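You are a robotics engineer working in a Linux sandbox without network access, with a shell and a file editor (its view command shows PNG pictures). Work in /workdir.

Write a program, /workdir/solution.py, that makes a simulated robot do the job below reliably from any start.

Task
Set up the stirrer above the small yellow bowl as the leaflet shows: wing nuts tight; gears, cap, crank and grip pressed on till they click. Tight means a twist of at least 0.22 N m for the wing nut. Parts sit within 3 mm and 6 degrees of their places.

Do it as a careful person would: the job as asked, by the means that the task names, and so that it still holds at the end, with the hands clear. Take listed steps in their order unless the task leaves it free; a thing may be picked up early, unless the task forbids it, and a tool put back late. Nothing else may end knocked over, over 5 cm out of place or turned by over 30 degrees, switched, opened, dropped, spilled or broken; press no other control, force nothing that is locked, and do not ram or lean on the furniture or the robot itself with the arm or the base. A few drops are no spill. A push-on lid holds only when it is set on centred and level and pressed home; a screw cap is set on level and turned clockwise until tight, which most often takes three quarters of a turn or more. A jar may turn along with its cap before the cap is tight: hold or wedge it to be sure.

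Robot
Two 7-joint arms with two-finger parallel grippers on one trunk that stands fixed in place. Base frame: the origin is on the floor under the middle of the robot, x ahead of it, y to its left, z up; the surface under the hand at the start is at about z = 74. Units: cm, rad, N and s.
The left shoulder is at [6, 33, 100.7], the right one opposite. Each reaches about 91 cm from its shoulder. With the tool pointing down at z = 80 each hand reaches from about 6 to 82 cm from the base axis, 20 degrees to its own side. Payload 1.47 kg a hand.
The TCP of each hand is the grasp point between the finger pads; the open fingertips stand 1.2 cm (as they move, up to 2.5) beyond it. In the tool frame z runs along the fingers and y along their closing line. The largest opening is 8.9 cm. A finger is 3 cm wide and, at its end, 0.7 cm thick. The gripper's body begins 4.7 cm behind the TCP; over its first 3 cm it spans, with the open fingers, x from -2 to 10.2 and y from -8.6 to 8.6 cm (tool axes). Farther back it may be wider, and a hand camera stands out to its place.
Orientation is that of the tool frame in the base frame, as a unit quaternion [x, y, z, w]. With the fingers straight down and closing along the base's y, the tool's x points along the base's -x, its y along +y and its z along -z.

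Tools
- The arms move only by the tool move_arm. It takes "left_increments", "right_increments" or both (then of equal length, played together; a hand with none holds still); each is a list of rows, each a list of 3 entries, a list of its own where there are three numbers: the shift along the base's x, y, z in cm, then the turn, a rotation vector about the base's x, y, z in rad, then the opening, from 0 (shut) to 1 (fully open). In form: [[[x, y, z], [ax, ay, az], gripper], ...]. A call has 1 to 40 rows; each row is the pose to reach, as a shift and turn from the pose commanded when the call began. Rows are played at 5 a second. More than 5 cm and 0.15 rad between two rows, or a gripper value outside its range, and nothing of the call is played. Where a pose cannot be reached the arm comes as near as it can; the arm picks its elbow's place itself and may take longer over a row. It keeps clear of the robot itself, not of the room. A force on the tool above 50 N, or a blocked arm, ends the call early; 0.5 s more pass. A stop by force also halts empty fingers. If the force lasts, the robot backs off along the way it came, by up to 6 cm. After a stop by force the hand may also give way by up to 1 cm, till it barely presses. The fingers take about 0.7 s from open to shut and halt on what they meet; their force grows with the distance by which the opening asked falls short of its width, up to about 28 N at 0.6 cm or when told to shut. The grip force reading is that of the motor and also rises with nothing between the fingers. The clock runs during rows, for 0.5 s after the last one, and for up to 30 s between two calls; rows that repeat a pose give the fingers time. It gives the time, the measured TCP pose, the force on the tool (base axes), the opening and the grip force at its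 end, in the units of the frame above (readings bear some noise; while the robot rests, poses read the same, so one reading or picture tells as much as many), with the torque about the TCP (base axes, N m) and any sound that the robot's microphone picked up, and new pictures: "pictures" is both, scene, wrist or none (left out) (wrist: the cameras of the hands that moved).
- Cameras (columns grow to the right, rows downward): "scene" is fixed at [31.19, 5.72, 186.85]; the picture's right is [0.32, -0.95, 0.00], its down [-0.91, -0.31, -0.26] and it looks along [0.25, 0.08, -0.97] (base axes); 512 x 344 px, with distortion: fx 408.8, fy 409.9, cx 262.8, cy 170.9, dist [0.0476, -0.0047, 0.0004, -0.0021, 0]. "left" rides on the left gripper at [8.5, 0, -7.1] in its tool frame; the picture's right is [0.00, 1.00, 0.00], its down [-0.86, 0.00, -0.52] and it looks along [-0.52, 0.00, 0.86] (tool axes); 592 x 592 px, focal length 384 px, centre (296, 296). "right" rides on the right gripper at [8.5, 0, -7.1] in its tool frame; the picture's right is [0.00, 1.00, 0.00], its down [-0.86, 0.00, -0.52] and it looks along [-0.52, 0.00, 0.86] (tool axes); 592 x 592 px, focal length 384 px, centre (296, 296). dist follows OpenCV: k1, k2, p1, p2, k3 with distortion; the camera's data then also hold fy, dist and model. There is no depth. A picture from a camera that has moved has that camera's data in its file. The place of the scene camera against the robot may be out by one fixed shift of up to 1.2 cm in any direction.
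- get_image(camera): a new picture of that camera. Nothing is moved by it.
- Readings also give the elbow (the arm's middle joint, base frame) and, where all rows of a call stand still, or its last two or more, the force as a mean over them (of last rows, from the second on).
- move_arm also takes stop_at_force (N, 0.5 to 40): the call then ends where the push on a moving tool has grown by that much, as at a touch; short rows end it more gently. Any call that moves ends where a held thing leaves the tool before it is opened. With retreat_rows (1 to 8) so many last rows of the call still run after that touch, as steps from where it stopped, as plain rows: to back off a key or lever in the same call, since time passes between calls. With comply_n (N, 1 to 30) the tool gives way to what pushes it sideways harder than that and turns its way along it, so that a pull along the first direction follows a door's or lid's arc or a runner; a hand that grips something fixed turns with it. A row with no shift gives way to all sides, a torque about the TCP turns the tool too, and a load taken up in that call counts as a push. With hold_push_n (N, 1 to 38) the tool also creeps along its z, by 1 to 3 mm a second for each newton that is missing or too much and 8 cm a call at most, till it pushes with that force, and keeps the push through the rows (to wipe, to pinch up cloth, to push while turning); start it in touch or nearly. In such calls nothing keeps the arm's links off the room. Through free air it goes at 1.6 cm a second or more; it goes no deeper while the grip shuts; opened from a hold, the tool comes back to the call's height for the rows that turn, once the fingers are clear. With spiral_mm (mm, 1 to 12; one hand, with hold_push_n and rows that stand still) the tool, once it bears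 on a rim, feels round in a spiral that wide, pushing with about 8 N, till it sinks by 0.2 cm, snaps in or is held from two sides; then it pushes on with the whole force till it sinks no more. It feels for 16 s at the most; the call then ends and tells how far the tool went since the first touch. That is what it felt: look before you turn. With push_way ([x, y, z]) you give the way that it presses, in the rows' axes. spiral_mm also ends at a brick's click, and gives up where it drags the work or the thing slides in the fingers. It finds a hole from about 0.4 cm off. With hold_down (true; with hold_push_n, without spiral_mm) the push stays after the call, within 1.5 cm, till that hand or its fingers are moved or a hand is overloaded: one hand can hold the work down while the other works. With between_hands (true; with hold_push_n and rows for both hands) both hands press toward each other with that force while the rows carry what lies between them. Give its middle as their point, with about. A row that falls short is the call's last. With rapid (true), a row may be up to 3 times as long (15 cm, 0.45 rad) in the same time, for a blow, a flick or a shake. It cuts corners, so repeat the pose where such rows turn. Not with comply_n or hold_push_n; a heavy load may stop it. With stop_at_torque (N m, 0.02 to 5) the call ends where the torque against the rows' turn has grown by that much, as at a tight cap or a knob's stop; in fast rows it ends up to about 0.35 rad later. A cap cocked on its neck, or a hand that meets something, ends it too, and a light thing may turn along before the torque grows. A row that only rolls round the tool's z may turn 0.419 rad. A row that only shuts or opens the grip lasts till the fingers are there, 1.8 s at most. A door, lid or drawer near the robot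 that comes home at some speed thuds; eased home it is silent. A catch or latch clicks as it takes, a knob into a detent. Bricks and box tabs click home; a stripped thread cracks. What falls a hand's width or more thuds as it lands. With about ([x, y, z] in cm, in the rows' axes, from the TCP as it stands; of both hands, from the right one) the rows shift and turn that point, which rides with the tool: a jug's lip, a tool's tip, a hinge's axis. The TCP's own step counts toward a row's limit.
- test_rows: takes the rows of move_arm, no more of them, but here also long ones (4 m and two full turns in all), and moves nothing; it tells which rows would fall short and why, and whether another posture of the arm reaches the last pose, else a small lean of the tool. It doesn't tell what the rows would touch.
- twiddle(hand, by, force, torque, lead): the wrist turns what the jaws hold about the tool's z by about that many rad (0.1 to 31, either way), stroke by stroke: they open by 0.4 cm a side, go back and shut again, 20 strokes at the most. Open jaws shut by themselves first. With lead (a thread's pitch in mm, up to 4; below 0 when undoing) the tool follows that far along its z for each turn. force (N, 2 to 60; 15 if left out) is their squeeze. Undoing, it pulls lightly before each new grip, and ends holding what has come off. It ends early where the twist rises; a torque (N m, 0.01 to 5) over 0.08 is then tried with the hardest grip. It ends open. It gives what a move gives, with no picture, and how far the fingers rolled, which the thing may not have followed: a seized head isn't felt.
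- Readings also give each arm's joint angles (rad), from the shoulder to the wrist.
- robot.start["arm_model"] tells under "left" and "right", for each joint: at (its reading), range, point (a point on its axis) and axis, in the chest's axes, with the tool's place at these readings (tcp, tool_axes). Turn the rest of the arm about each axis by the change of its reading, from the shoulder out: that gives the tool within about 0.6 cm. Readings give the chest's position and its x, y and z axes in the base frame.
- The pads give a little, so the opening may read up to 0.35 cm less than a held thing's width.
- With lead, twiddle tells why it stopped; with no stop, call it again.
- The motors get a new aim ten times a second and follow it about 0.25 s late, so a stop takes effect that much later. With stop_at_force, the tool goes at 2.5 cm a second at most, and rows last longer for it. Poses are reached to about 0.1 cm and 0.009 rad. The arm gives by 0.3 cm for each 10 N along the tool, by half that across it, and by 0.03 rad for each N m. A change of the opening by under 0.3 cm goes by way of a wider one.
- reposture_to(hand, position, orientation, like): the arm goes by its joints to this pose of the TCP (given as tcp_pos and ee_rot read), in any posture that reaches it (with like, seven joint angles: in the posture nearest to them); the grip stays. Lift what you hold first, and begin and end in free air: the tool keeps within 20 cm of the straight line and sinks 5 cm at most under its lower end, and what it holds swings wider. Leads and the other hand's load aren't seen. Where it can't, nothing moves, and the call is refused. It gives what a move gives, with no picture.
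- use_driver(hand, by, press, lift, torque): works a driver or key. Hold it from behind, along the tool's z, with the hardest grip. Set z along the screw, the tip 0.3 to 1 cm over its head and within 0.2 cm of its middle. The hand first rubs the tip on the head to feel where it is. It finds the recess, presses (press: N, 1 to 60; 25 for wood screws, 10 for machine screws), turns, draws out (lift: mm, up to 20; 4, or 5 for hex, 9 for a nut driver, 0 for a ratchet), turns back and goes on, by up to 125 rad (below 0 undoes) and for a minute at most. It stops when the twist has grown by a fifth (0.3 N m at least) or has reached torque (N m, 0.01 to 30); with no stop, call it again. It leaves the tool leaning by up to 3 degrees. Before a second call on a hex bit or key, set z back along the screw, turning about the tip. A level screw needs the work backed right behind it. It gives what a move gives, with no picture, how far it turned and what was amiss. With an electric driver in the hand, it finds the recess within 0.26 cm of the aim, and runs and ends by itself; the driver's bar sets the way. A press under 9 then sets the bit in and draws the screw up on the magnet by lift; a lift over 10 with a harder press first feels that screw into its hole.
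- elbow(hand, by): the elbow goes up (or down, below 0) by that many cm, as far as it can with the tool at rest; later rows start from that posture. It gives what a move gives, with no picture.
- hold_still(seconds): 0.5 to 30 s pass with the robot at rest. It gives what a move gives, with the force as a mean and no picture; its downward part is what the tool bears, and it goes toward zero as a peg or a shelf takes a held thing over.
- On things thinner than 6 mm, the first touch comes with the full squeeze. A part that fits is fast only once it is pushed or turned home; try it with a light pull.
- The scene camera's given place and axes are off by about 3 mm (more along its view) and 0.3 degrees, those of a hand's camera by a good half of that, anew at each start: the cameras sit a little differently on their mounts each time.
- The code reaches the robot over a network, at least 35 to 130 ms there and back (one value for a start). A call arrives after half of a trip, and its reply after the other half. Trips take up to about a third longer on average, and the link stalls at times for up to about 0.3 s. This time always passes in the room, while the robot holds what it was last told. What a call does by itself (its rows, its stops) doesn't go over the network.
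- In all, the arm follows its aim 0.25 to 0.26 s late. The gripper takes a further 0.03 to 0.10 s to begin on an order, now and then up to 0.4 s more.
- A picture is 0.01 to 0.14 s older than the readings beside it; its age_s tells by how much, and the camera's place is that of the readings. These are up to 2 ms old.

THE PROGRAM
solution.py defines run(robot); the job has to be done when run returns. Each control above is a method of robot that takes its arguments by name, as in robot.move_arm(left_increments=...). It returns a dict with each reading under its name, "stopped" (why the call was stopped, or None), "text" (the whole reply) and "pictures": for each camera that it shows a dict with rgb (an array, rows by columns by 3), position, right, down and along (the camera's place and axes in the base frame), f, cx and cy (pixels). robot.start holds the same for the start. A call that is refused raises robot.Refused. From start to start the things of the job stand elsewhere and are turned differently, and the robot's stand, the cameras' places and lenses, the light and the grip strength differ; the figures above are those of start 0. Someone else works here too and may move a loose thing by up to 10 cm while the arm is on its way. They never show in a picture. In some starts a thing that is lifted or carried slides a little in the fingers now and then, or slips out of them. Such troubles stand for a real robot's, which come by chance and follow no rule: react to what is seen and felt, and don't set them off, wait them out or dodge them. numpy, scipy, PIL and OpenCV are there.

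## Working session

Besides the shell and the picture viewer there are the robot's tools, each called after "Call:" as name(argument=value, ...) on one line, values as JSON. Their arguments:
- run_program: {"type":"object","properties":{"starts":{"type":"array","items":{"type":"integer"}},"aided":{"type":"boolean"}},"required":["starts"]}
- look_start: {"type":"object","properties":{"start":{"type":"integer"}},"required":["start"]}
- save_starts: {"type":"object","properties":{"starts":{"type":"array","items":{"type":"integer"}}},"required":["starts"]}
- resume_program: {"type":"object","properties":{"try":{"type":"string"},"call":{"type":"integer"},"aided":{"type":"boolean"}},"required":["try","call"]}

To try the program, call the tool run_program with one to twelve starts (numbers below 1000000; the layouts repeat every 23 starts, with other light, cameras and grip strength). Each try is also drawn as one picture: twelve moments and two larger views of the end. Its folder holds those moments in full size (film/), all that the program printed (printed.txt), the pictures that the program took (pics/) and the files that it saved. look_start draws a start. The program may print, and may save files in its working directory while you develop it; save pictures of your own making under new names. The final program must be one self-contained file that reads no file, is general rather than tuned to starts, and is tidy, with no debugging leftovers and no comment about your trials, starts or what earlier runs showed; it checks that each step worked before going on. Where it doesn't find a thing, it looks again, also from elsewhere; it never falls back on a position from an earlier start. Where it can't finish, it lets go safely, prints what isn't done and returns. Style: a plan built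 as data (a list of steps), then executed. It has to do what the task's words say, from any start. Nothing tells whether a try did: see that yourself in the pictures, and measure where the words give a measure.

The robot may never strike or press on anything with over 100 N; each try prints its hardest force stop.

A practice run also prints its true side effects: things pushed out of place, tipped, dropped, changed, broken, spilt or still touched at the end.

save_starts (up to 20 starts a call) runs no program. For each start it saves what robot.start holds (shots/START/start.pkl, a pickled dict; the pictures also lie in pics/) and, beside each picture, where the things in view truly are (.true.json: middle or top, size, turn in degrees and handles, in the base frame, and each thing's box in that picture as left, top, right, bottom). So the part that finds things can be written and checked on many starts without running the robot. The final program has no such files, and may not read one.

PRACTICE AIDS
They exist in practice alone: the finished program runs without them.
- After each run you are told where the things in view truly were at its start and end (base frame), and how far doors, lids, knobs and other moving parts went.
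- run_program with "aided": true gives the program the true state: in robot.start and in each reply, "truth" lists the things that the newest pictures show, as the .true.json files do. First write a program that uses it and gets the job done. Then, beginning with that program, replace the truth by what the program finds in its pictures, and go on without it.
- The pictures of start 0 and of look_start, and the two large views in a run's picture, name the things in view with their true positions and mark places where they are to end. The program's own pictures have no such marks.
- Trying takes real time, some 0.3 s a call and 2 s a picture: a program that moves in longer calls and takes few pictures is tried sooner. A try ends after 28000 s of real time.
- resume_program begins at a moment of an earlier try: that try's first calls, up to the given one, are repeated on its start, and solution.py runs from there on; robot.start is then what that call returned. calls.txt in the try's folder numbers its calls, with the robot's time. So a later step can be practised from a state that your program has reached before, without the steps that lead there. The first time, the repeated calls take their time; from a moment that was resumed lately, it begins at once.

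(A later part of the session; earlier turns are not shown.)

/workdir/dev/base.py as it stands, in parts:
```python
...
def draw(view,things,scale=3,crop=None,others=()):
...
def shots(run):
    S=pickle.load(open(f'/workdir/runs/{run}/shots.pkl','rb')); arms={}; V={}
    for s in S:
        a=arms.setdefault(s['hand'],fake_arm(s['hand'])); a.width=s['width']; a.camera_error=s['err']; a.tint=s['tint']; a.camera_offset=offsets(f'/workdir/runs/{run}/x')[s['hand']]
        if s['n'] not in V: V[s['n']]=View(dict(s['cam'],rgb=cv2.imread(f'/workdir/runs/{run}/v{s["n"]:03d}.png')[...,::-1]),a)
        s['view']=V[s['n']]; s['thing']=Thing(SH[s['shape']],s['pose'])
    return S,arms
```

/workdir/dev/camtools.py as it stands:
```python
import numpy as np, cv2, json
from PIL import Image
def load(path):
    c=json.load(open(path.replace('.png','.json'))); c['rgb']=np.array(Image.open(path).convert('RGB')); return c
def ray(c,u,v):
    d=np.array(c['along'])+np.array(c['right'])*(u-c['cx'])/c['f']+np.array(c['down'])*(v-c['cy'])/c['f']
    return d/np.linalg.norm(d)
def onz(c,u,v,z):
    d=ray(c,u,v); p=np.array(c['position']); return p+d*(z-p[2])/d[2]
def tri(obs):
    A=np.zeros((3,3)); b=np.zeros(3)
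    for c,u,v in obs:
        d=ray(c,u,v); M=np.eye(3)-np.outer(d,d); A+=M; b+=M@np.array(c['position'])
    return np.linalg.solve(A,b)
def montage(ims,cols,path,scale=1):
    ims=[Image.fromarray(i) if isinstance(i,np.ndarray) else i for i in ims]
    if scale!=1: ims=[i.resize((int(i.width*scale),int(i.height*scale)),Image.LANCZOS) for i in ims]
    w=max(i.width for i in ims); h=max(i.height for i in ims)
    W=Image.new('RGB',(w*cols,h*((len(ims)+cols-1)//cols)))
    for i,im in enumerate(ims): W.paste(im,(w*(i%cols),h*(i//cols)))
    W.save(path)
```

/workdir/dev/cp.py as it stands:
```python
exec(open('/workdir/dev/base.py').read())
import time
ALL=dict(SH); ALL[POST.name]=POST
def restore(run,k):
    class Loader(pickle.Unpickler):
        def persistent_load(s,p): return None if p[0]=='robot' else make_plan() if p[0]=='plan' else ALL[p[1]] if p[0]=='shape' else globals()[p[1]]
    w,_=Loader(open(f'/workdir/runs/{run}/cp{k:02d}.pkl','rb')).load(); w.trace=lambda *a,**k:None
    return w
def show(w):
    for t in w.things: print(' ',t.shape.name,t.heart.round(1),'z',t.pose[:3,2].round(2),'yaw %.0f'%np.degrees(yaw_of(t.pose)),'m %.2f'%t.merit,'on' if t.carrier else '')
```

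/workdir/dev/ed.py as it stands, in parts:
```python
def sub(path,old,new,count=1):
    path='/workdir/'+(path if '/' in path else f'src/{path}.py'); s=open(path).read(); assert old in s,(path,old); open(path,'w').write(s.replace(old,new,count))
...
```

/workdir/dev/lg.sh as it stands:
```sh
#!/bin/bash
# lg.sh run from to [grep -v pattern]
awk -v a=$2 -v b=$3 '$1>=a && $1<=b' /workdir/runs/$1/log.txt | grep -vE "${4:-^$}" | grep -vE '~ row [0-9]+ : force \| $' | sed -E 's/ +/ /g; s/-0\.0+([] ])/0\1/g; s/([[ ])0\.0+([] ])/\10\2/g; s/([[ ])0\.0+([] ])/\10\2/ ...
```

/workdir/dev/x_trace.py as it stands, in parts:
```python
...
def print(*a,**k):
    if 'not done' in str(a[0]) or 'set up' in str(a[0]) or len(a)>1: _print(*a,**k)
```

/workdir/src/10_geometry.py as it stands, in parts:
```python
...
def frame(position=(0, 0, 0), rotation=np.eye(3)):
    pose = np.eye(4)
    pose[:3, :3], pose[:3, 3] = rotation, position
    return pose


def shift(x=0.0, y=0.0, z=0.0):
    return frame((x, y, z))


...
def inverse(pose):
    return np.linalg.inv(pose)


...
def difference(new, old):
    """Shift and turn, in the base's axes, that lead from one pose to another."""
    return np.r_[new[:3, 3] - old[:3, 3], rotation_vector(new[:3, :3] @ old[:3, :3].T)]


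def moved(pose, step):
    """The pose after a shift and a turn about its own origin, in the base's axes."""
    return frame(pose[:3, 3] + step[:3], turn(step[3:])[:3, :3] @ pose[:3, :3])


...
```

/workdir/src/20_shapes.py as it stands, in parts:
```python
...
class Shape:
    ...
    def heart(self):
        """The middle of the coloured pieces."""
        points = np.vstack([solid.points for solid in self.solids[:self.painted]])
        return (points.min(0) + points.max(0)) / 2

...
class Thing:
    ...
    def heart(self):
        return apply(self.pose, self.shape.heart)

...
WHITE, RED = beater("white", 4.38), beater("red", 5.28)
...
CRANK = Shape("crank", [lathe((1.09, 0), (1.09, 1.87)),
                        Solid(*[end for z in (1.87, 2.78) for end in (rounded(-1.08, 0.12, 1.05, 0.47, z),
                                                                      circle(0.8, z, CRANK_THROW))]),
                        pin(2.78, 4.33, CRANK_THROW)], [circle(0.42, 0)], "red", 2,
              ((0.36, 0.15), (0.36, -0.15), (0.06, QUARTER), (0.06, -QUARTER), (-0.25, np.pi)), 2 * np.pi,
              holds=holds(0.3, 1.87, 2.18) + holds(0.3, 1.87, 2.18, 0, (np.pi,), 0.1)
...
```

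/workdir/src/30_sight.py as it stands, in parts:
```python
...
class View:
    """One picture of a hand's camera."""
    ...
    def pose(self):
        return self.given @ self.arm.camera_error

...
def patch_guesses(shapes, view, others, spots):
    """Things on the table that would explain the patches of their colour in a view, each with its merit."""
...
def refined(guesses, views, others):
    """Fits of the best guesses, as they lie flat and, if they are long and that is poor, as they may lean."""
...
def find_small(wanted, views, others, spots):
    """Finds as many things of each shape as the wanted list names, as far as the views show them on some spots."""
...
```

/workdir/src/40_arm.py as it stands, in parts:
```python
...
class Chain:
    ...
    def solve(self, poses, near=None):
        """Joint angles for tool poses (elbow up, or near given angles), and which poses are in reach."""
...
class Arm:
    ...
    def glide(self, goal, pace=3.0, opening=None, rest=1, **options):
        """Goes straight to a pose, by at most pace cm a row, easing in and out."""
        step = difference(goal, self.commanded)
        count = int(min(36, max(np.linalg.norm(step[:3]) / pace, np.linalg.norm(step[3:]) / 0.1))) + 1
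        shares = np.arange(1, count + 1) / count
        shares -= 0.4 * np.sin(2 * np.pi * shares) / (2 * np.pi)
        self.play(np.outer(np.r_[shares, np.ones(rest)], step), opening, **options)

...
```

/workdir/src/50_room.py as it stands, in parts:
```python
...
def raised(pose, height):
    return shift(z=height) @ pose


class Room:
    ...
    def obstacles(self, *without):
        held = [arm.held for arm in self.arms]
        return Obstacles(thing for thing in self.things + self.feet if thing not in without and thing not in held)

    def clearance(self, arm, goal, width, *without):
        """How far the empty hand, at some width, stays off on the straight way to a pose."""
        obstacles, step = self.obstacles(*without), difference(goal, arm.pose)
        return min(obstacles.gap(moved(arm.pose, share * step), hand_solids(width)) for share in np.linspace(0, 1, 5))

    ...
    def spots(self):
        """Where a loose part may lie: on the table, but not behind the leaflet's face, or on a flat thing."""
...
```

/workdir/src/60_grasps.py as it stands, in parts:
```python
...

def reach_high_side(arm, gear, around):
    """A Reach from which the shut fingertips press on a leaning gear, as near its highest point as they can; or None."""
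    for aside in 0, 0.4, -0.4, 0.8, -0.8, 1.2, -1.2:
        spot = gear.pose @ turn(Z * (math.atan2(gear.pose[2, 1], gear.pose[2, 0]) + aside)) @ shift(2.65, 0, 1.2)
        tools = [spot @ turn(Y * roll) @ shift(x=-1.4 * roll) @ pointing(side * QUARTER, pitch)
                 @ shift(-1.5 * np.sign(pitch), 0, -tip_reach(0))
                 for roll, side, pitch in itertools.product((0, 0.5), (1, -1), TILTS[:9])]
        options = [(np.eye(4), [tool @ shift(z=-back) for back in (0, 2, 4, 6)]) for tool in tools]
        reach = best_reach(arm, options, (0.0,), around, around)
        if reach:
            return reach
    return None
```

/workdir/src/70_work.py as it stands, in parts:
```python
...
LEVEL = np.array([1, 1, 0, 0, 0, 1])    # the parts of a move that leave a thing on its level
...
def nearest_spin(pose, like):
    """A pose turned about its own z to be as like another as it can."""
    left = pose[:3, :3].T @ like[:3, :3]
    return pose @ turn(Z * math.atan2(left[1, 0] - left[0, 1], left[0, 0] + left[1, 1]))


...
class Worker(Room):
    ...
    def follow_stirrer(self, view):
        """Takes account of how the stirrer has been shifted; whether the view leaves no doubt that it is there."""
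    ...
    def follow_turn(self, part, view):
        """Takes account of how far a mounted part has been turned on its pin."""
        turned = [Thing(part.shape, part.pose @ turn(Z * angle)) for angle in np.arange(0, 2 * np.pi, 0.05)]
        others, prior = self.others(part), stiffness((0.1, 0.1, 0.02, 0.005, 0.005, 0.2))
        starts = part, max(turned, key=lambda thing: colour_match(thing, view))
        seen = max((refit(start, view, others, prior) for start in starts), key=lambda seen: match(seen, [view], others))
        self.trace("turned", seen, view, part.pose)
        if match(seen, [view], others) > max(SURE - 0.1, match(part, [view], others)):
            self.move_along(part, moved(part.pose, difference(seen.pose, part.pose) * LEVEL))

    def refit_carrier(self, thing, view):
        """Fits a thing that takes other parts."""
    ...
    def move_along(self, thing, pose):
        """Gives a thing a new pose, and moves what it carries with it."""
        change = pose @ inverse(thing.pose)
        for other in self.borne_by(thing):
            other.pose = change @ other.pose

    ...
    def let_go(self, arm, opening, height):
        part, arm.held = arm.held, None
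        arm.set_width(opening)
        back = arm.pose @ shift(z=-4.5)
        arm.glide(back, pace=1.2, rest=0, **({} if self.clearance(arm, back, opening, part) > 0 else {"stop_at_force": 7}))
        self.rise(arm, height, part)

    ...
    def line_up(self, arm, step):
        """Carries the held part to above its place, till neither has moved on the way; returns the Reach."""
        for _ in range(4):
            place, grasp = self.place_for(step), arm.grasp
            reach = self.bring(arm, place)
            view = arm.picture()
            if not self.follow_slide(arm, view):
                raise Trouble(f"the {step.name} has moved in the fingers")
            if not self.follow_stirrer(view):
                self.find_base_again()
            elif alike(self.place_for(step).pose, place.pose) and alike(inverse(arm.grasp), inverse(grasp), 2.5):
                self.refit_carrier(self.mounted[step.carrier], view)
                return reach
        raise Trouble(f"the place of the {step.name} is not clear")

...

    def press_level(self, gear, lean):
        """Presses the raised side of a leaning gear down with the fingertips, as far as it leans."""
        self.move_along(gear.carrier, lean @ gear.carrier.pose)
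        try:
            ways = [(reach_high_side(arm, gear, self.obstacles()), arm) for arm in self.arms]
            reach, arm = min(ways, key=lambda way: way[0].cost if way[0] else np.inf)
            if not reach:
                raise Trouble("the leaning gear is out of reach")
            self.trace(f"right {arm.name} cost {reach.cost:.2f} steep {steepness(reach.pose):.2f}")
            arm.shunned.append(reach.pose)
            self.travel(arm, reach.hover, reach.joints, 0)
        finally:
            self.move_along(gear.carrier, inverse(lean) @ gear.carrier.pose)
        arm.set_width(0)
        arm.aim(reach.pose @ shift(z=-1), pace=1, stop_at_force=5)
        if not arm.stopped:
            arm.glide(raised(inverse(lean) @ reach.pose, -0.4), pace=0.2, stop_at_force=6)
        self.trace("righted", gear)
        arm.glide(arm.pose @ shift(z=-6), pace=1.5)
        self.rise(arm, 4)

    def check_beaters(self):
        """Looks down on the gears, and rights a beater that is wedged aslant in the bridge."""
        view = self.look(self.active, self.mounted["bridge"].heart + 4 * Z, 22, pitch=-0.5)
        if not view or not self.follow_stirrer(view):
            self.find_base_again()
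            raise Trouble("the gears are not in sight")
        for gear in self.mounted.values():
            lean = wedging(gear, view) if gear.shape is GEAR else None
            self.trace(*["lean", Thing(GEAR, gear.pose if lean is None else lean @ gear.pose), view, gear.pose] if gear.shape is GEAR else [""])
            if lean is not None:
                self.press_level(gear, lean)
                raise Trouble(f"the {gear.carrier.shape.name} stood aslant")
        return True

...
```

```bash
cd /workdir; tail -45 runs/032_start156/log.txt | sed -E 's/ +/ /g' | cut -c1-170; dev/lg.sh 032_start156 520 600 | head -60
```

```text
 1501 ~ | left hand out of reach, approached as far as the arm can: row 9 (row 9: the arm is stretched; short by 0.3 cm and 0.017 rad)
 1501 righted gear w 0.00 F[1.7 -1.1 0.3] T[-0.05 -0.08 0.00] j7 -1.77
 1502 ~ | left hand out of reach, approached as far as the arm can: row 1 (row 1: the arm is stretched; short by 1.0 cm and 0.0 rad)
 1503 ~ | left hand out of reach, approached as far as the arm can: row 1 (row 1: the arm is stretched; short by 1.1 cm and 0.0 rad)
 1503 !! the red beater stood aslant
 1503 way -0.7 3.0 3.0
 1511 T small folding bowl [63.9, 23.6, 79.5] 156.0 0
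 1511 T red beater [64.6, 20.8, 85.5] -180.0 15
 1511 T white beater [64.0, 26.3, 84.4] -152.0 0
 1511 T beater gear [63.2, 20.6, 90.8] -45.0 15
 1511 T beater gear [64.0, 26.3, 90.3] 150.0 0
 1511 T spindle cap [64.0, 26.3, 92.1] -28.0 0
 1511 turned crank d[-0.02 -0.10 0.00][0.0 0.0 -21.4] edge 0.10 col 0.50 #102
 1511 stirrer 0.37 914 [ 0.04 -0.02 0. -0. ]
 1511 lean gear d[0.00 0.00 0.00][0.0 0.0 0.0] edge 0.16 col 0.76 #102
 1511 lean gear d[-0.38 -0.15 0.43][5.4 -13.2 -0.0] edge 0.15 col 0.62 #102
 1511 right left cost 0.82 steep 0.32
 1523 ~ row 15 : force | 
 1523 righted gear w 0.02 F[3.1 0.7 1.4] T[0.05 -0.03 -0.02] j7 -1.00
 1524 ~ | left hand out of reach, approached as far as the arm can: row 1 (row 1: the arm is stretched; short by 0.9 cm and 0.0 rad)
 1525 ~ | left hand out of reach, approached as far as the arm can: row 1 (row 1: the arm is stretched; short by 1.1 cm and 0.0 rad)
 1525 !! the red beater stood aslant
 1525 way -0.7 3.0 3.0
 1534 T red beater [63.4, 21.8, 86.8] -162.0 39
 1534 T white beater [64.0, 26.4, 84.4] -163.0 0
 1534 T beater gear [65.0, 18.7, 91.0] -23.0 39
 1534 T beater gear [64.0, 26.4, 90.3] 140.0 0
 1534 T spindle cap [64.0, 26.4, 92.1] -38.0 0
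 1534 turned crank d[0.03 0.07 -0.00][0.0 -0.0 29.1] edge 0.22 col 0.50 #103
 1534 stirrer 0.40 904 [-0.02 -0. 0. 0. ]
 1534 lean gear d[0.00 0.00 0.00][0.0 0.0 0.0] edge 0.19 col 0.79 #103
 1534 lean gear d[0.00 0.00 0.00][0.0 0.0 0.0] edge 0.14 col 0.48 #103
 1539 turned crank d[-0.03 -0.11 0.00][0.0 -0.0 -0.6] edge 0.14 col 0.34 #104
 1539 stirrer 0.40 854 [-0.02 0. -0. -0. ]
 1539 turned crank d[-0.02 -0.10 0.00][0.0 -0.0 -0.2] edge 0.14 col 0.34 #104
 1539 askew 28.9
 1545 turned crank d[-0.02 -0.02 -0.00][-0.0 0.0 -10.2] edge 0.13 col 0.38 #105
 1545 stirrer 0.36 869 [0.04 0.01 0. 0. ]
 1545 turned crank d[-0.02 -0.10 0.00][-0.0 -0.0 -10.2] edge 0.13 col 0.38 #105
 1545 askew 28.9
 1563 !! the crank was askew
 1568 turned crank d[0.09 -0.03 -0.00][0.1 -0.0 28.8] edge 0.10 col 0.35 #106
 1568 stirrer 0.35 823 [-0.03 -0.02 0. -0. ]
 1568 turned crank d[0.09 -0.01 -0.00][0.1 0.0 30.6] edge 0.09 col 0.35 #106
 1568 askew 0.3
522 closed wing nut w 1.79 F[-.1 -.2 .2]
522 anchor wing nut d[.02 -.10 .01][0 0 .1] edge .56 col .39 #40
524 way 2.2 3.0 .3
541 T wing nut [50.2, 54.0, 79.6] 0 0
541 held wing nut d[.02 -.02 0][0 0 0] edge .55 col .30 #41
545 down wing nut d[.04 -.02 .03][0 0 0] w 1.79 F[0 .1 .8]
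550 route .1 wing nut left True hold 0 cost .03 steep 0 open 3.8 at [50.0 54.0 74.0]
550 way -.6 2.8 3.0
551 !! the left arm was stopped: stopped in row 1 (left hand): the force on the tool changed by as much as was asked; the commande
551 route .2 wing nut left True hold 0 cost .20 steep 0 open 3.8 at [50.0 54.0 74.0]
551 way -.6 2.8 3.0
553 !! the left arm was stopped: stopped in row 1 (left hand): the force on the tool changed by as much as was asked; the commande
553 route .8 wing nut left True hold 0 cost .73 steep 0 open 3.8 at [50.0 54.0 74.0]
553 way -.7 3.0 3.0
554 !! the left arm was stopped: stopped in row 1 (left hand): the force on the tool changed by as much as was asked; the commande
554 route .9 wing nut left True hold 0 cost .90 steep 0 open 3.8 at [50.0 54.0 74.0]
554 way -.7 3.0 3.0
556 !! the left arm was stopped: stopped in row 1 (left hand): the force on the tool changed by as much as was asked; the commande
556 route 1.5 wing nut left True hold 0 cost 1.44 steep 0 open 3.8 at [50.0 54.0 74.0]
556 way -.2 3.0 3.0
558 !! the left arm was stopped: stopped in row 1 (left hand): the force on the tool changed by as much as was asked; the commande
558 route 1.6 wing nut left True hold 0 cost 1.60 steep 0 open 3.8 at [50.0 54.0 74.0]
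558 way 0 3.0 3.0
570 hover wing nut d[.20 .01 0][0 0 -.4] edge .71 col .57 #42
576 closed wing nut w 1.81 F[-.1 .1 -.2]
576 anchor wing nut d[.03 -.01 0][0 0 0] edge .59 col .34 #43
590 T wing nut [64.0, 10.9, 94.9] -105.0 0
590 held wing nut d[-.01 0 .03][0 0 0] edge .69 col .25 #44
590 stirrer .67 227 [-.02 -.19 0. 0. ]
590 carrier tips d[.01 .12 0][0 0 0] edge .52 #44
594 above wing nut d[.09 .02 -.02][0 -.2 .2] w 1.81 F[-.1 0 .3]
596 sunk wing nut d[-.02 -.05 .04][0 .3 .2] w 1.81 F[-.2 .4 -.8]
```

```bash
cd /workdir; awk '$1>=500 && $1<=552' runs/032_start156/log.txt | sed -E 's/ +/ /g' | cut -c1-200 | head -30; head -5 runs/032_start156/calls.txt | cut -c1-300; grep -n -E ' 5(4[0-9]|5[0-9])\.[0-9]' runs/032_start156/calls.txt | cut -c1-260 | head -24
```

```text
 504 ~ row 15 : the torque grew by the amount asked | 
 504 stroke wing nut d[0.02 -0.04 -0.07][-0.2 -0.3 -52.1] w 1.69 F[0.6 0.5 0.8] T[0.06 0.01 -0.18] j7 -0.68
 508 T stirrer base [64.1, 23.7, 81.7] 90.0 0
 508 T stirrer bridge [64.1, 23.6, 87.3] -90.0 0
 508 T rim clamp [64.0, 35.1, 84.0] -90.0 0
 508 T rim clamp [64.2, 12.2, 84.1] 90.0 1
 508 T wing nut [64.0, 36.5, 89.0] 165.0 0
 508 stirrer 0.74 278 [-0.09 -0.04 0. -0. ]
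 508 mounted wing nut d[0.02 0.10 0.04][0.2 -0.1 2.8] edge 0.33 col 0.48 #38
 508 carrier tips d[0.00 0.09 0.00][-0.0 -0.0 0.0] edge 0.50 #38
 508 == cp09 call 263 right wing nut
 508 route wing nut left direct=False hold 0 cost 0.61 steep 0.40 open 3.8 at [74.1 -4.1 74.0]
 516 hover wing nut d[-0.01 -0.08 0.00][0.0 0.0 0.1] edge 0.67 col 0.56 #39
 522 closed wing nut w 1.79 F[-0.1 -0.2 0.2] T[0.00 -0.02 0.01] j7 2.05
 522 anchor wing nut d[0.02 -0.10 0.01][0.0 0.0 0.1] edge 0.56 col 0.39 #40
 524 way 2.2 3.0 0.3
 541 T wing nut [50.2, 54.0, 79.6] 0.0 0
 541 held wing nut d[0.02 -0.02 -0.00][-0.0 -0.0 -0.0] edge 0.55 col 0.30 #41
 545 ~ row 8 : force | 
 545 down wing nut d[0.04 -0.02 0.03][-0.0 -0.0 0.0] w 1.79 F[0.0 0.1 0.8] T[0.00 0.02 -0.01] j7 -0.26
 548 ~ row 4 : force | 
 550 ~ row 1 : force | 
 550 route 0.1 wing nut left direct=True hold 0 cost 0.03 steep 0.00 open 3.8 at [50.0 54.0 74.0]
 550 way -0.6 2.8 3.0
 551 ~ row 1 : force | 
 551 !! the left arm was stopped: stopped in row 1 (left hand): the force on the tool changed by as much as was asked; the commanded pose now lies on the row's line, as far along as the tool got
 551 route 0.2 wing nut left direct=True hold 0 cost 0.20 steep 0.00 open 3.8 at [50.0 54.0 74.0]
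 551 way -0.6 2.8 3.0
1 0.8 s move_arm
2 2.0 s move_arm
3 5.7 s reposture_to
4 7.6 s reposture_to
5 7.7 s get_image
275:275 540.9 s move_arm
276:276 541.0 s get_image
277:277 542.4 s move_arm
278:278 544.7 s move_arm
279:279 545.7 s move_arm
280:280 548.3 s move_arm
281:281 549.5 s move_arm
282:282 550.9 s move_arm
283:283 552.7 s move_arm
284:284 554.3 s move_arm
285:285 556.0 s move_arm
286:286 557.8 s move_arm
```

```bash
cd /workdir; cat dev/base.py; cat dev/t_det3.py; cat dev/ed.py
```

```text
import sys,pickle,glob,types
sys.path.insert(0,'/workdir/dev')
for f in sorted(glob.glob('/workdir/src/*.py')): exec(compile(open(f).read(),f,'exec'))
from camtools import montage
np.set_printoptions(precision=3,suppress=True,linewidth=160)
class FA(types.SimpleNamespace): __hash__=object.__hash__; __eq__=object.__eq__
def fake_arm(name="left"): return FA(name=name,width=8.88,camera_error=np.eye(4),tint=(0.2,-0.33),camera_offset=np.zeros(3))
def draw(view,things,scale=3,crop=None,others=()):
    im=cv2.resize(view.rgb.astype(np.uint8),None,fx=scale,fy=scale,interpolation=cv2.INTER_CUBIC)
    allp=[]
    for t in things:
        p,n=outline(t,view,others); uv=(view.project(p)+.5)*scale-.5; allp.append(uv)
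        for u,v in uv: cv2.circle(im,(int(round(u)),int(round(v))),0 if scale<3 else 1,(0,255,0),-1)
    if crop:
        a=np.vstack(allp); c=((a.min(0)+a.max(0))/2).astype(int) if len(a) else np.array([296*scale]*2)
        im=cv2.copyMakeBorder(im,crop,crop,crop,crop,0)[c[1]+crop//2:c[1]+crop+crop//2,c[0]+crop//2:c[0]+crop+crop//2]
    return im[::-1,::-1]
def numfit(make,p0,sig,views,arm,cal=True,reaches=(6,6,4,4,3,3,2,2,2,1.5,1.5)):
    """make(p)->things; numeric fit of params and camera."""
    p=np.array(p0,float); sig=np.array(sig,float); n=len(p)
    for reach in reaches:
        T=make(p); Ts=[make(p+1e-2*np.eye(n)[i]) for i in range(n)]
        H=np.diag(np.r_[1/sig**2,[1/.17**2]*3,[1/.003**2]*3]) ; g=np.zeros(n+6)
        ce=difference(arm.camera_error,np.eye(4)); g[:n]=-(p-p0)/sig**2; g[n:]=-np.diag(H)[n:]*ce
        if not cal: H[n:,n:]+=np.eye(6)*1e14
        tot=[]
        for v in views:
            for k,t in enumerate(T):
                O=T+getattr(v,'others',[]); P,N=outline(t,v,O)
                if len(P)<6: continue
                off,w,_,Jc=edge_equations(P,N,v,reach)
                V=apply(t.pose,np.vstack([s.src for s in t.shape.solids]+t.shape.rims)); uv=v.project(V)
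                own=np.concatenate([[i]*len(s) for i,s in enumerate([s.src for s in t.shape.solids]+t.shape.rims)])
                d,idx=cKDTree(V).query(P,k=2); wt=d[:,::-1]/(d.sum(1,keepdims=True)+1e-9)
                J=np.zeros((len(P),n))
                for i in range(n):
                    t2=Ts[i][k]; dv=(v.project(apply(t2.pose,np.vstack([s.src for s in t2.shape.solids]+t2.shape.rims)))-uv)/1e-2
                    J[:,i]=((dv[idx]*wt[...,None]).sum(1)*N).sum(1)
                J=np.c_[J,Jc]; H+=J.T@(J*w[:,None]); g+=J.T@(w*off); tot.append(np.c_[off,w])
        d=np.linalg.solve(H,g); p+=d[:n]; arm.camera_error=moved(arm.camera_error,d[n:])
    tot=np.vstack(tot); print('rms',np.sqrt((tot[:,0]**2*tot[:,1]).sum()/tot[:,1].sum()),'w',tot[:,1].mean(),'cam',difference(arm.camera_error,np.eye(4))*[1,1,1,57.3,57.3,57.3])
    return p,np.sqrt(np.diag(np.linalg.inv(H)))[:n]
_oi=Solid.__init__
def _ni(self,*g):
    _oi(self,*g); self.src=np.vstack(g)
Solid.__init__=_ni
import os,json,re
@functools.lru_cache(None)
def offsets(path):
    d=os.path.dirname(path)
    if os.path.exists(d+'/offsets.pkl'): return pickle.load(open(d+'/offsets.pkl','rb'))
    st=pickle.load(open('/workdir/shots/%s/start.pkl'%d.split('start')[1],'rb'))
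    return {n:Arm(types.SimpleNamespace(start=st),n).camera_offset for n in('left','right')}
def load_views(path):
    arms={}
    out=[]
    for p in pickle.load(open(path,'rb')):
        a=arms.setdefault(p['hand'],fake_arm(p['hand'])); a.camera_offset=p['offset'] if 'offset' in p else offsets(path)[p['hand']]; a.width=p.get('width',8.88)
        v=View(p,a); v.tag=p['tag']; out.append(v)
    return out,arms
def ortho(view,z,x0,x1,y0,y1,s=8,grid=None):
    Xg,Yg=np.meshgrid(np.arange(x1,x0,-1/s),np.arange(y1,y0,-1/s),indexing='ij')
    im=view.sample(view.rgb,view.project(np.stack([Xg,Yg,np.full_like(Xg,z)],-1))).clip(0,255).astype(np.uint8)
    if grid:
        for x in range(int(np.ceil(x0/grid))*grid,int(x1)+1,grid):
            r=int((x1-x)*s); cv2.line(im,(0,r),(8,r),(0,255,0)); cv2.putText(im,str(x),(10,r+4),0,.4,(0,255,0))
        for y in range(int(np.ceil(y0/grid))*grid,int(y1)+1,grid):
            c=int((y1-y)*s); cv2.line(im,(c,0),(c,8),(0,255,0)); cv2.putText(im,str(y),(c-8,20),0,.4,(0,255,0))
    return im
def survey(i): return load_views(sorted(glob.glob(f'/workdir/runs/0??_start{i}/views.pkl'))[0])
SH={s.name:s for s in (BASE,RACK,STRIP,LEAFLET,BOWL,BRIDGE)+LOOSE}
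SH.update({'tips '+n:s.tips for n,s in SH.items() if s.tips}); Arm.trace=Room.trace=lambda *a,**k:None
def shots(run):
    S=pickle.load(open(f'/workdir/runs/{run}/shots.pkl','rb')); arms={}; V={}
    for s in S:
        a=arms.setdefault(s['hand'],fake_arm(s['hand'])); a.width=s['width']; a.camera_error=s['err']; a.tint=s['tint']; a.camera_offset=offsets(f'/workdir/runs/{run}/x')[s['hand']]
        if s['n'] not in V: V[s['n']]=View(dict(s['cam'],rgb=cv2.imread(f'/workdir/runs/{run}/v{s["n"]:03d}.png')[...,::-1]),a)
        s['view']=V[s['n']]; s['thing']=Thing(SH[s['shape']],s['pose'])
    return S,arms
"""t_det3.py run... : the survey of some runs again, against the truth of their layouts"""
exec(open('/workdir/dev/t_det.py').read().split("if __name__")[0].replace("def fake","def fake"))
class FA(types.SimpleNamespace): __hash__=object.__hash__; __eq__=object.__eq__
_fa=fake_arm
def fake_arm(name='left'): return FA(**vars(_fa(name)))
Room.trace=lambda *a,**k:None
for r in sys.argv[1:]:
    i=int(r.split('start')[1])%23; V,A=load_views(f'/workdir/runs/{r}/views.pkl'); V=[v for v in V if v.tag=='s']; t0=time.time()
    w=detect(i,V,A); T=w.things
    s=f'{r[4:]} L{i} n={len(T)} '+' '.join(f'{x:.2f}' for a in w.arms for x in a.tint)+' '+' '.join(f'{t.shape.name[:2]}{100*t.merit:.0f}' for t in T if t.shape in LOOSE and t.merit<.5)
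    for g in truth(i):
        if g['name'] not in NM: continue
        c=[centre(t)-g['centre'] for t in T if t.shape is NM[g['name']]]
        e=min(c,key=np.linalg.norm) if c else np.ones(3)*99
        if np.linalg.norm(e)>.3: s+=f' !{g["name"]}{e.round(1)}'
    print(s,flush=True)
def sub(path,old,new,count=1):
    path='/workdir/'+(path if '/' in path else f'src/{path}.py'); s=open(path).read(); assert old in s,(path,old); open(path,'w').write(s.replace(old,new,count))
def between(path,a,b,new):
    path='/workdir/'+(path if '/' in path else f'src/{path}.py'); s=open(path).read(); i=s.index(a); j=s.index(b,i) if b else len(s); open(path,'w').write(s[:i]+new+s[j:])
```

```bash
cd /workdir; export OMP_NUM_THREADS=1 OPENBLAS_NUM_THREADS=1; cat > /tmp/a.py <<'E'
exec(open('/workdir/dev/cp.py').read())
w=restore('032_start156',9); show(w)
S,A=shots('032_start156')
for s in S:
    if s['n'] in (39,40,41,42): print(s['tag'],s['n'],s['tool'][:3,3],s['tool'][:3,2],s['tool'][:3,0],s['width'])
E
python /tmp/a.py; python dev/v_multi.py 1 592 032.156:41 032.156:42 >/dev/null; cat dev/v_multi.py | head -30
```

```text
  base [64.  23.7 81.7] z [ 0. -0.  1.] yaw 90 m 0.00 
  leaflet [89.5 13.8 87.4] z [-0.01 -0.    1.  ] yaw -3 m 0.00 
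  bowl [64.  23.8 83.2] z [ 0. -0.  1.] yaw 90 m 0.00 on
  bridge [64.  23.7 87.3] z [ 0. -0.  1.] yaw 90 m 0.00 on
  rack [67.  54.1 80.2] z [0. 0. 1.] yaw 90 m 0.00 
  peg strip [67.  -6.  74.4] z [ 0. -0.  1.] yaw 90 m 0.00 
  spacer [64.1 10.9 85.6] z [ 0. -0.  1.] yaw 90 m 0.75 on
  rim clamp [64.  35.1 84. ] z [ 0. -0.  1.] yaw -91 m 0.74 on
  pillar [64.1 10.9 79.4] z [ 0. -0.  1.] yaw 90 m 0.72 on
  pillar [64.  36.5 79.5] z [ 0. -0.  1.] yaw -90 m 0.71 on
  rim clamp [64.1 12.2 84. ] z [ 0. -0.  1.] yaw 91 m 0.70 on
  spacer [64.  36.4 85.6] z [ 0. -0.  1.] yaw -90 m 0.68 on
  grip [50.1 23.1 75.5] z [-0. -0.  1.] yaw -21 m 0.66 
  gear [ 57.2 -20.9  75. ] z [0. 0. 1.] yaw -2 m 0.63 
  cap [ 79.2 -14.8  74.7] z [-0.  0.  1.] yaw 2 m 0.63 
  red beater [70.1 66.6 76. ] z [0.95 0.29 0.09] yaw 17 m 0.63 
  gear [ 44.3 -26.7  75. ] z [-0.  0.  1.] yaw -14 m 0.61 
  white beater [73.9 42.4 76. ] z [ 0.05 -1.    0.09] yaw -87 m 0.56 
  wing nut [74.1 -4.1 75.1] z [-0. -0.  1.] yaw 103 m 0.50 
  crank [ 67.5 -11.9  76.6] z [-0.26 -0.09 -0.96] yaw -159 m 0.50 
  wing nut [64.  36.6 89. ] z [ 0. -0.  1.] yaw 146 m 0.50 on
hover 39 [73.16 -0.33 85.6 ] [ 0.087 -0.381 -0.921] [-0.205  0.898 -0.391] 8.9
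anchor 40 [74.07 -3.65 76.98] [ 0.085 -0.385 -0.919] [-0.212  0.894 -0.394] 1.8
held 41 [50.59 53.98 81.44] [-0.39   0.01  -0.921] [ 0.921  0.002 -0.39 ] 1.8
hover 42 [49.95 53.81 85.71] [ 0.002 -0.006 -1.   ] [-1.     0.002 -0.002] 8.9
"""v_multi.py scale crop run:n[:k] ... : pictures with fitted outlines, centred on the k-th shot"""
exec(open('/workdir/dev/base.py').read())
sc=float(sys.argv[1]); crop=int(sys.argv[2]); ims=[]; cache={}
for a in sys.argv[3:]:
    run,n,*k=a.split(':'); n=int(n)
    if '_' not in run: run=run.replace('.','_start')
    if run not in cache: cache[run]=shots(run)[0]
    ss=[s for s in cache[run] if s['n']==n]; v=ss[0]['view']; v.arm.camera_error=ss[0]['err']
    im=cv2.resize(v.rgb.astype(np.uint8),None,fx=sc,fy=sc,interpolation=cv2.INTER_CUBIC)
    for s,c in zip(ss,[(0,255,0),(255,0,255),(0,255,255),(255,0,0)]*3):
        for u,w in (v.project(outline(s['thing'],v,[x['thing'] for x in ss if x['shape']!=s['shape']])[0])+.5)*sc-.5: im[int(round(w)),int(round(u))]=c
    if crop:
        c=(v.project(ss[int(k[0]) if k else 0]['thing'].heart)*sc).astype(int).clip(crop//2,int(592*sc)-crop//2); im=im[c[1]-crop//2:c[1]+crop//2,c[0]-crop//2:c[0]+crop//2].copy()
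    cv2.putText(im,f'{run[-7:]} {n} {ss[0]["tag"]} {ss[0]["shape"]}',(4,14),0,.45,(255,255,0)); ims.append(im)
montage(ims,max(1,min(len(ims),1600//ims[0].shape[1])),'/workdir/pics/a.png',1)
```

```bash
cd /workdir; cp -r src src_old10; export OMP_NUM_THREADS=1 OPENBLAS_NUM_THREADS=1; cat > /tmp/e.py <<'E'
from ed import *
sub('70_work','''        back = arm.pose @ shift(z=-4.5)
        arm.glide(back, pace=1.2, rest=0, **({} if self.clearance(arm, back, opening, part) > 0 else {"stop_at_force": 7}))
''','''        goals = arm.pose @ shift(z=-4.5), raised(arm.pose, 4.5)
        gaps = [self.clearance(arm, goal, opening, part) for goal in goals]
        if gaps[0] > 0:
            arm.glide(goals[0], pace=1.2, rest=0)
        else:
            arm.glide(goals[int(gaps[1] > gaps[0] + 0.2)], pace=1.2, rest=0, stop_at_force=7)
''')
sub('70_work','''            self.move_along(part, moved(part.pose, difference(seen.pose, part.pose) * LEVEL))

    def refit''','''            self.move_along(part, frame((seen.pose - part.pose)[:3, 3] * (1, 1, 0)) @ nearest_spin(part.pose, seen.pose))

    def refit''')
sub('70_work','def press_level(self, gear, lean):','def press_level(self, gear, lean, view):')
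sub('70_work','''        try:
            ways = [(reach_high_side(arm, gear, self.obstacles()), arm) for arm in self.arms]''','''        try:
            self.follow_stirrer(view)
            ways = [(reach_high_side(arm, gear, lean, self.obstacles()), arm) for arm in self.arms]''')
sub('70_work','self.press_level(gear, lean)','self.press_level(gear, lean, view)')
sub('60_grasps','def reach_high_side(arm, gear, around):','def reach_high_side(arm, gear, lean, around):')
sub('60_grasps','''        options = [(np.eye(4), [tool @ shift(z=-back) for back in (0, 2, 4, 6)]) for tool in tools]
''','''        within = arm.chain.solve([inverse(lean) @ tool @ shift(z=-6) for tool in tools])[1]
        options = [(np.eye(4), [tool @ shift(z=-back) for back in (0, 2, 4, 6)]) for tool in itertools.compress(tools, within)]
''')
E
PYTHONPATH=dev python /tmp/e.py; dev/lg.sh 032_start156 1000 1330 'sunk|stirrer|carrier| T [^c]|lean' | cut -c1-110 | head -90
```

```text
1000 pressed 10 cap d[.21 .04 .14][.3 -.7 .2] w 1.59 F[-1.8 -2.3 6.8]
1002 ~ | heard: snap
1002 pressed 14 cap d[.22 .01 .05][.5 -1.0 .2] w 1.59 F[-2.4 -4.1 11.9]
1006 COCK cap -55 [.65 -.85 0][9.6 7.3 .8] [-.3 -1.6 1.4] [-.17 -.05 .02]
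1009 mounted cap d[.13 -.08 -.02][.2 .3 0] edge .67 col .62 #72
1013 == cp15 call 489 crank
1013 route crank left False hold 2 cost 1.78 steep .51 open 8.9 at [70.0 -10.9 77.3]
1029 hover crank d[-.16 .71 0][0 0 .2] edge .19 col .52 #74
1042 search 20 
1042 !! the crank is not where it was
1042 route crank left False hold 2 cost 1.71 steep .74 open 8.9 at [69.6 -10.6 77.4]
1067 hover crank d[-.08 .10 0][0 0 2.4] edge .15 col .48 #75
1082 search 20 
1082 !! the crank is not where it was
1082 route crank left False hold 2 cost 2.46 steep .76 open 8.9 at [69.7 -10.5 77.4]
1096 way 3.0 3.0 1.7
1105 hover crank d[-.09 .09 0][0 0 1.1] edge .14 col .48 #76
1114 closed crank w 7.66 F[-.1 -.1 1.2]
1116 way 1.7 3.0 3.0
1133 search 20 
1133 !! the fingers missed the crank
1133 route crank left False hold 2 cost 3.13 steep .74 open 8.9 at [69.7 -10.7 77.4]
1146 way 3.0 3.0 1.6
1155 hover crank d[-.16 .24 0][0 0 4.5] edge .15 col .47 #77
1163 closed crank w 6.58 F[.9 .3 1.9]
1163 anchor crank d[-.04 .08 .01][.6 .1 2.2] edge .09 col .53 #78
1194 held crank d[0 0 0][0 0 0] edge .11 col .52 #79
1198 down crank d[.08 -.02 2.70][0 -.1 .1] w 6.52 F[1.2 0 .2]
1200 COCK crank 134 [.18 -.07 -.82][-1.3 -1.4 0] [.4 .7 1.6] [.16 .11 .01]
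1211 search 20 
1211 route crank left False hold 3 cost 1.01 steep .33 open 8.9 at [48.6 56.0 75.1]
1219 hover crank d[.94 .39 0][0 0 -.2] edge .80 col .62 #80
1226 closed crank w 6.87 F[.1 .3 .1]
1226 anchor crank d[.01 -.04 0][.1 -.1 0] edge .78 col .49 #81
1239 held crank d[.03 -.04 .04][.1 -.2 -.1] edge .48 col .73 #82
1243 down crank d[.04 -.04 2.67][-.2 0 -.1] w 6.87 F[.2 .3 0]
1252 search 20 
1252 route crank left False hold 3 cost 2.48 steep 1.11 open 8.9 at [50.0 61.0 77.0]
1262 hover crank d[-.17 .80 0][0 0 -5.7] edge .17 col .42 #83
1267 search 20 
1267 !! the crank is not where it was
1267 route crank left False hold 3 cost 3.18 steep 1.11 open 8.9 at [50.0 61.0 77.0]
1277 hover crank d[-.23 .83 0][0 0 .2] edge .19 col .48 #84
1281 search 20 
1281 !! the crank is not where it was
1281 route crank left False hold 3 cost 3.88 steep 1.11 open 8.9 at [49.9 60.8 77.0]
1291 hover crank d[-.11 .82 0][0 0 -.9] edge .19 col .50 #85
1298 closed crank w 6.63 F[.1 .1 .2]
1298 anchor crank d[-.32 .13 0][.4 .7 3.1] edge .15 col .16 #86
1311 held crank d[.01 -.01 0][0 0 0] edge .07 col .19 #87
1315 down crank d[.04 .03 2.68][.3 .1 0] w 6.63 F[.3 .2 .6]
1325 search 20 
1325 route crank left False hold 3 cost 1.01 steep .33 open 8.9 at [45.3 58.6 75.1]
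```

```bash
cd /workdir; export OMP_NUM_THREADS=1 OPENBLAS_NUM_THREADS=1; cat > dev/t_crank.py <<'E'
exec(open('/workdir/dev/cp.py').read())
run='032_start156'; w=restore(run,15)
w.things=[t for t in w.things if t.shape is not CRANK]
ims=[]
for k in map(int,sys.argv[1:]):
    V=[]
    for p in pickle.load(open(f'/workdir/runs/{run}/search{k}.pkl','rb')):
        a=w.left if p['hand']=='left' else w.right; a.width=p['width']; V.append(View(p,a))
    t0=time.time(); spots=w.spots()
    C=list(refined([g for v in V for g in patch_guesses([CRANK,RED],v,w.things,spots)],V,w.things))
    print(k,[(round(t.merit,2),t.heart.round(1).tolist(),t.pose[:3,2].round(1).tolist()) for t in sorted(C,key=lambda t:-t.merit) if t.shape is CRANK][:5])
    t0=time.time(); F=find_small([CRANK],V,w.things,spots); print('  ->',[(round(t.merit,2),t.heart.round(1).tolist(),t.pose[:3,2].round(2).tolist()) for t in F],'%.1fs'%(time.time()-t0))
    ims+=[draw(v,F,2,260,w.things).copy() for v in V]
montage(ims,6,'/workdir/pics/a.png',1)
E
python dev/t_crank.py 1 4 5 6 7 8 9
```

```text
1 [(np.float64(0.5), [67.2, -11.7, 76.3], [-0.2, -0.1, -1.0]), (np.float64(0.49), [67.4, -11.6, 76.3], [-0.2, -0.1, -1.0]), (np.float64(0.38), [66.6, -11.5, 75.0], [0.4, -0.9, -0.0]), (np.float64(0.37), [66.5, -11.6, 75.0], [0.4, -0.9, -0.0]), (np.float64(0.32), [67.1, -12.4, 75.0], [-0.6, 0.8, -0.0])]
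  -> [(np.float64(0.54), [67.3, -11.7, 76.6], [-0.27, -0.01, -0.96])] 0.5s
4 [(np.float64(0.73), [51.0, 58.7, 75.0], [-0.4, 0.9, -0.0]), (np.float64(0.73), [51.0, 58.7, 75.0], [-0.4, 0.9, -0.0]), (np.float64(0.38), [50.4, 58.9, 76.3], [0.2, 0.1, -1.0]), (np.float64(0.38), [50.5, 58.9, 76.3], [0.2, 0.1, -1.0]), (np.float64(0.33), [50.4, 58.9, 74.9], [0.2, 0.3, 0.9])]
  -> [(np.float64(0.73), [51.0, 58.7, 75.0], [-0.45, 0.89, -0.0])] 0.5s
5 [(np.float64(0.75), [49.2, 59.1, 74.9], [-0.3, -0.2, 0.9]), (np.float64(0.59), [48.9, 59.3, 74.9], [-0.1, -0.4, 0.9]), (np.float64(0.53), [49.0, 59.2, 76.3], [-0.1, -0.2, -1.0]), (np.float64(0.46), [49.1, 59.2, 76.3], [-0.2, -0.2, -1.0]), (np.float64(0.38), [49.0, 58.5, 75.0], [-0.8, 0.5, -0.0])]
  -> [(np.float64(0.75), [49.2, 59.1, 74.9], [-0.33, -0.19, 0.93])] 0.4s
6 [(np.float64(0.72), [49.2, 59.1, 74.9], [-0.3, -0.2, 0.9]), (np.float64(0.6), [48.9, 59.3, 74.9], [-0.1, -0.4, 0.9]), (np.float64(0.5), [49.0, 59.2, 76.3], [-0.1, -0.2, -1.0]), (np.float64(0.47), [49.0, 59.2, 76.3], [-0.2, -0.2, -1.0]), (np.float64(0.39), [49.3, 58.8, 75.0], [-0.8, 0.5, -0.0])]
  -> [(np.float64(0.72), [49.2, 59.1, 74.9], [-0.33, -0.19, 0.93])] 0.4s
7 [(np.float64(0.74), [49.2, 59.1, 74.9], [-0.3, -0.2, 0.9]), (np.float64(0.6), [48.9, 59.3, 74.9], [-0.1, -0.4, 0.9]), (np.float64(0.52), [49.0, 59.2, 76.3], [-0.1, -0.2, -1.0]), (np.float64(0.48), [49.0, 59.2, 76.3], [-0.2, -0.2, -1.0]), (np.float64(0.38), [49.1, 58.6, 75.0], [-0.8, 0.5, -0.0])]
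  -> [(np.float64(0.74), [49.2, 59.1, 74.9], [-0.33, -0.19, 0.93])] 0.5s
8 [(np.float64(0.69), [48.0, 58.2, 75.0], [0.6, 0.8, -0.0]), (np.float64(0.69), [48.0, 58.2, 75.0], [0.6, 0.8, -0.0]), (np.float64(0.37), [47.9, 58.8, 76.3], [0.2, -0.1, -1.0]), (np.float64(0.37), [47.9, 58.8, 76.3], [0.2, -0.1, -1.0]), (np.float64(0.33), [47.8, 58.8, 74.9], [0.4, -0.1, 0.9])]
  -> [(np.float64(0.69), [48.0, 58.2, 75.0], [0.63, 0.77, -0.0])] 0.5s
9 [(np.float64(0.75), [48.2, 58.8, 74.9], [-0.4, -0.1, 0.9]), (np.float64(0.75), [48.2, 58.8, 74.9], [-0.4, -0.1, 0.9]), (np.float64(0.55), [48.2, 58.9, 76.3], [-0.2, -0.2, -1.0]), (np.float64(0.54), [48.2, 59.0, 76.3], [-0.2, -0.2, -1.0]), (np.float64(0.33), [47.3, 58.9, 75.0], [0.5, -0.9, 0.0])]
  -> [(np.float64(0.75), [48.2, 58.8, 74.9], [-0.36, -0.11, 0.93])] 0.5s
```

View /workdir/pics/a.png

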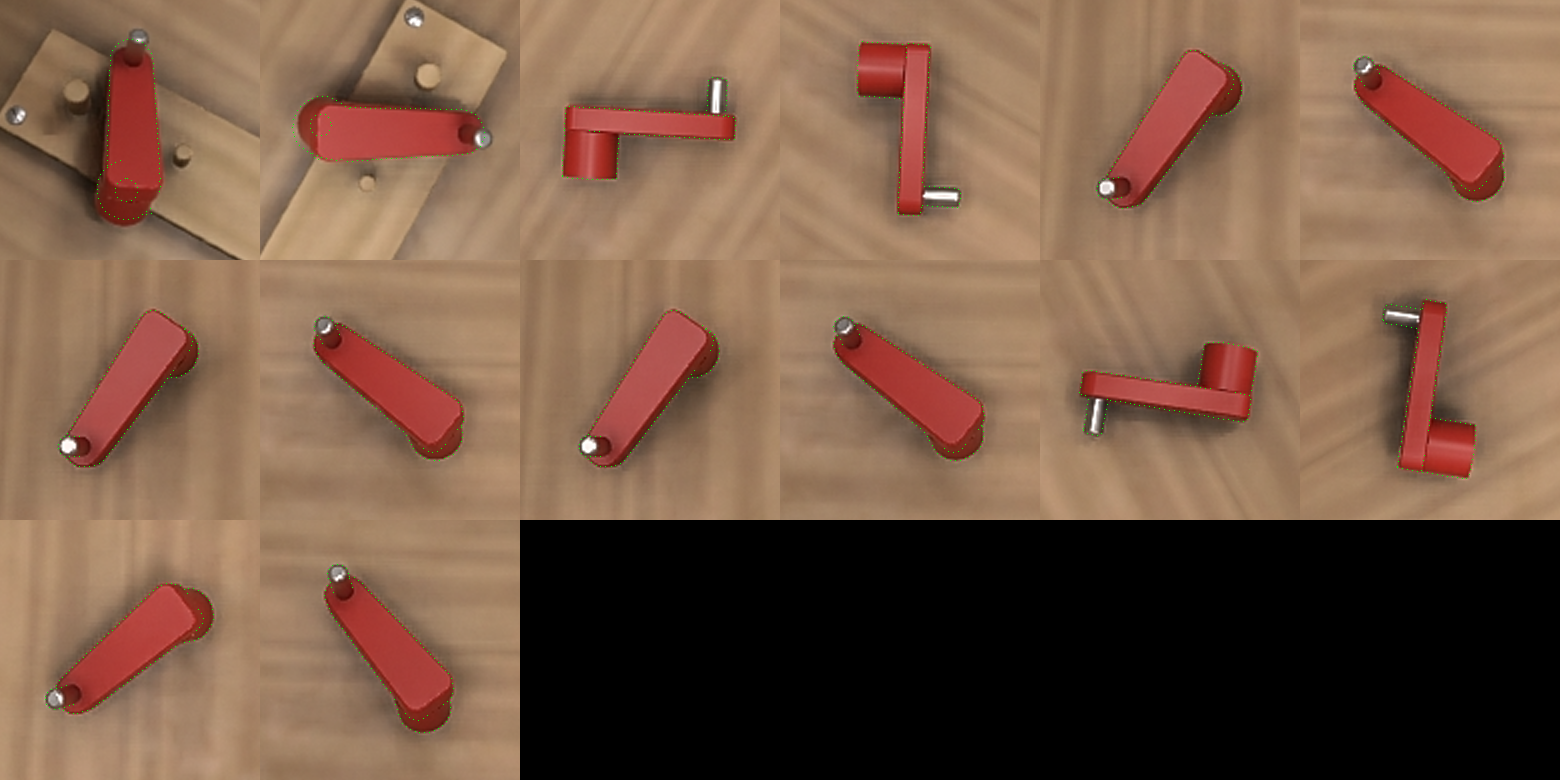

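```bash
cd /workdir; export OMP_NUM_THREADS=1 OPENBLAS_NUM_THREADS=1; cat > /tmp/a.py <<'E'
exec(open('/workdir/dev/cp.py').read())
S,A=shots('032_start156')
for s in S:
    if s['n'] in (82,83): print(s['tag'],s['n'],[(n,p[:3,3].round(1).tolist(),p[:3,2].round(2).tolist()) for n,p in s['things'] if p[1,3]>40], s['before'])
w=restore('032_start156',16); print(w.phantoms)
E
python /tmp/a.py; python - <<'E'
import numpy as np
print(np.degrees(np.arccos(.93)))
E
```

```text
held 82 [('rack', [67.0, 54.1, 74.0], [0.0, 0.0, 1.0]), ('crank', [51.7, 61.3, 78.8], [-0.01, 0.2, 0.98])] [[-0.696  0.718 -0.006 51.69 ]
 [-0.704 -0.68   0.203 61.338]
 [ 0.142  0.146  0.979 78.761]
 [ 0.     0.     0.     1.   ]]
hover 83 [('rack', [67.0, 54.1, 74.0], [0.0, 0.0, 1.0]), ('crank', [50.0, 61.0, 77.0], [-0.13, -0.21, -0.97])] [[-0.52  -0.844 -0.133 50.032]
 [-0.818  0.537 -0.209 60.966]
 [ 0.247 -0.    -0.969 77.03 ]
 [ 0.     0.     0.     1.   ]]
[array([50.   , 60.   , 75.416])]
21.56518501524267
```

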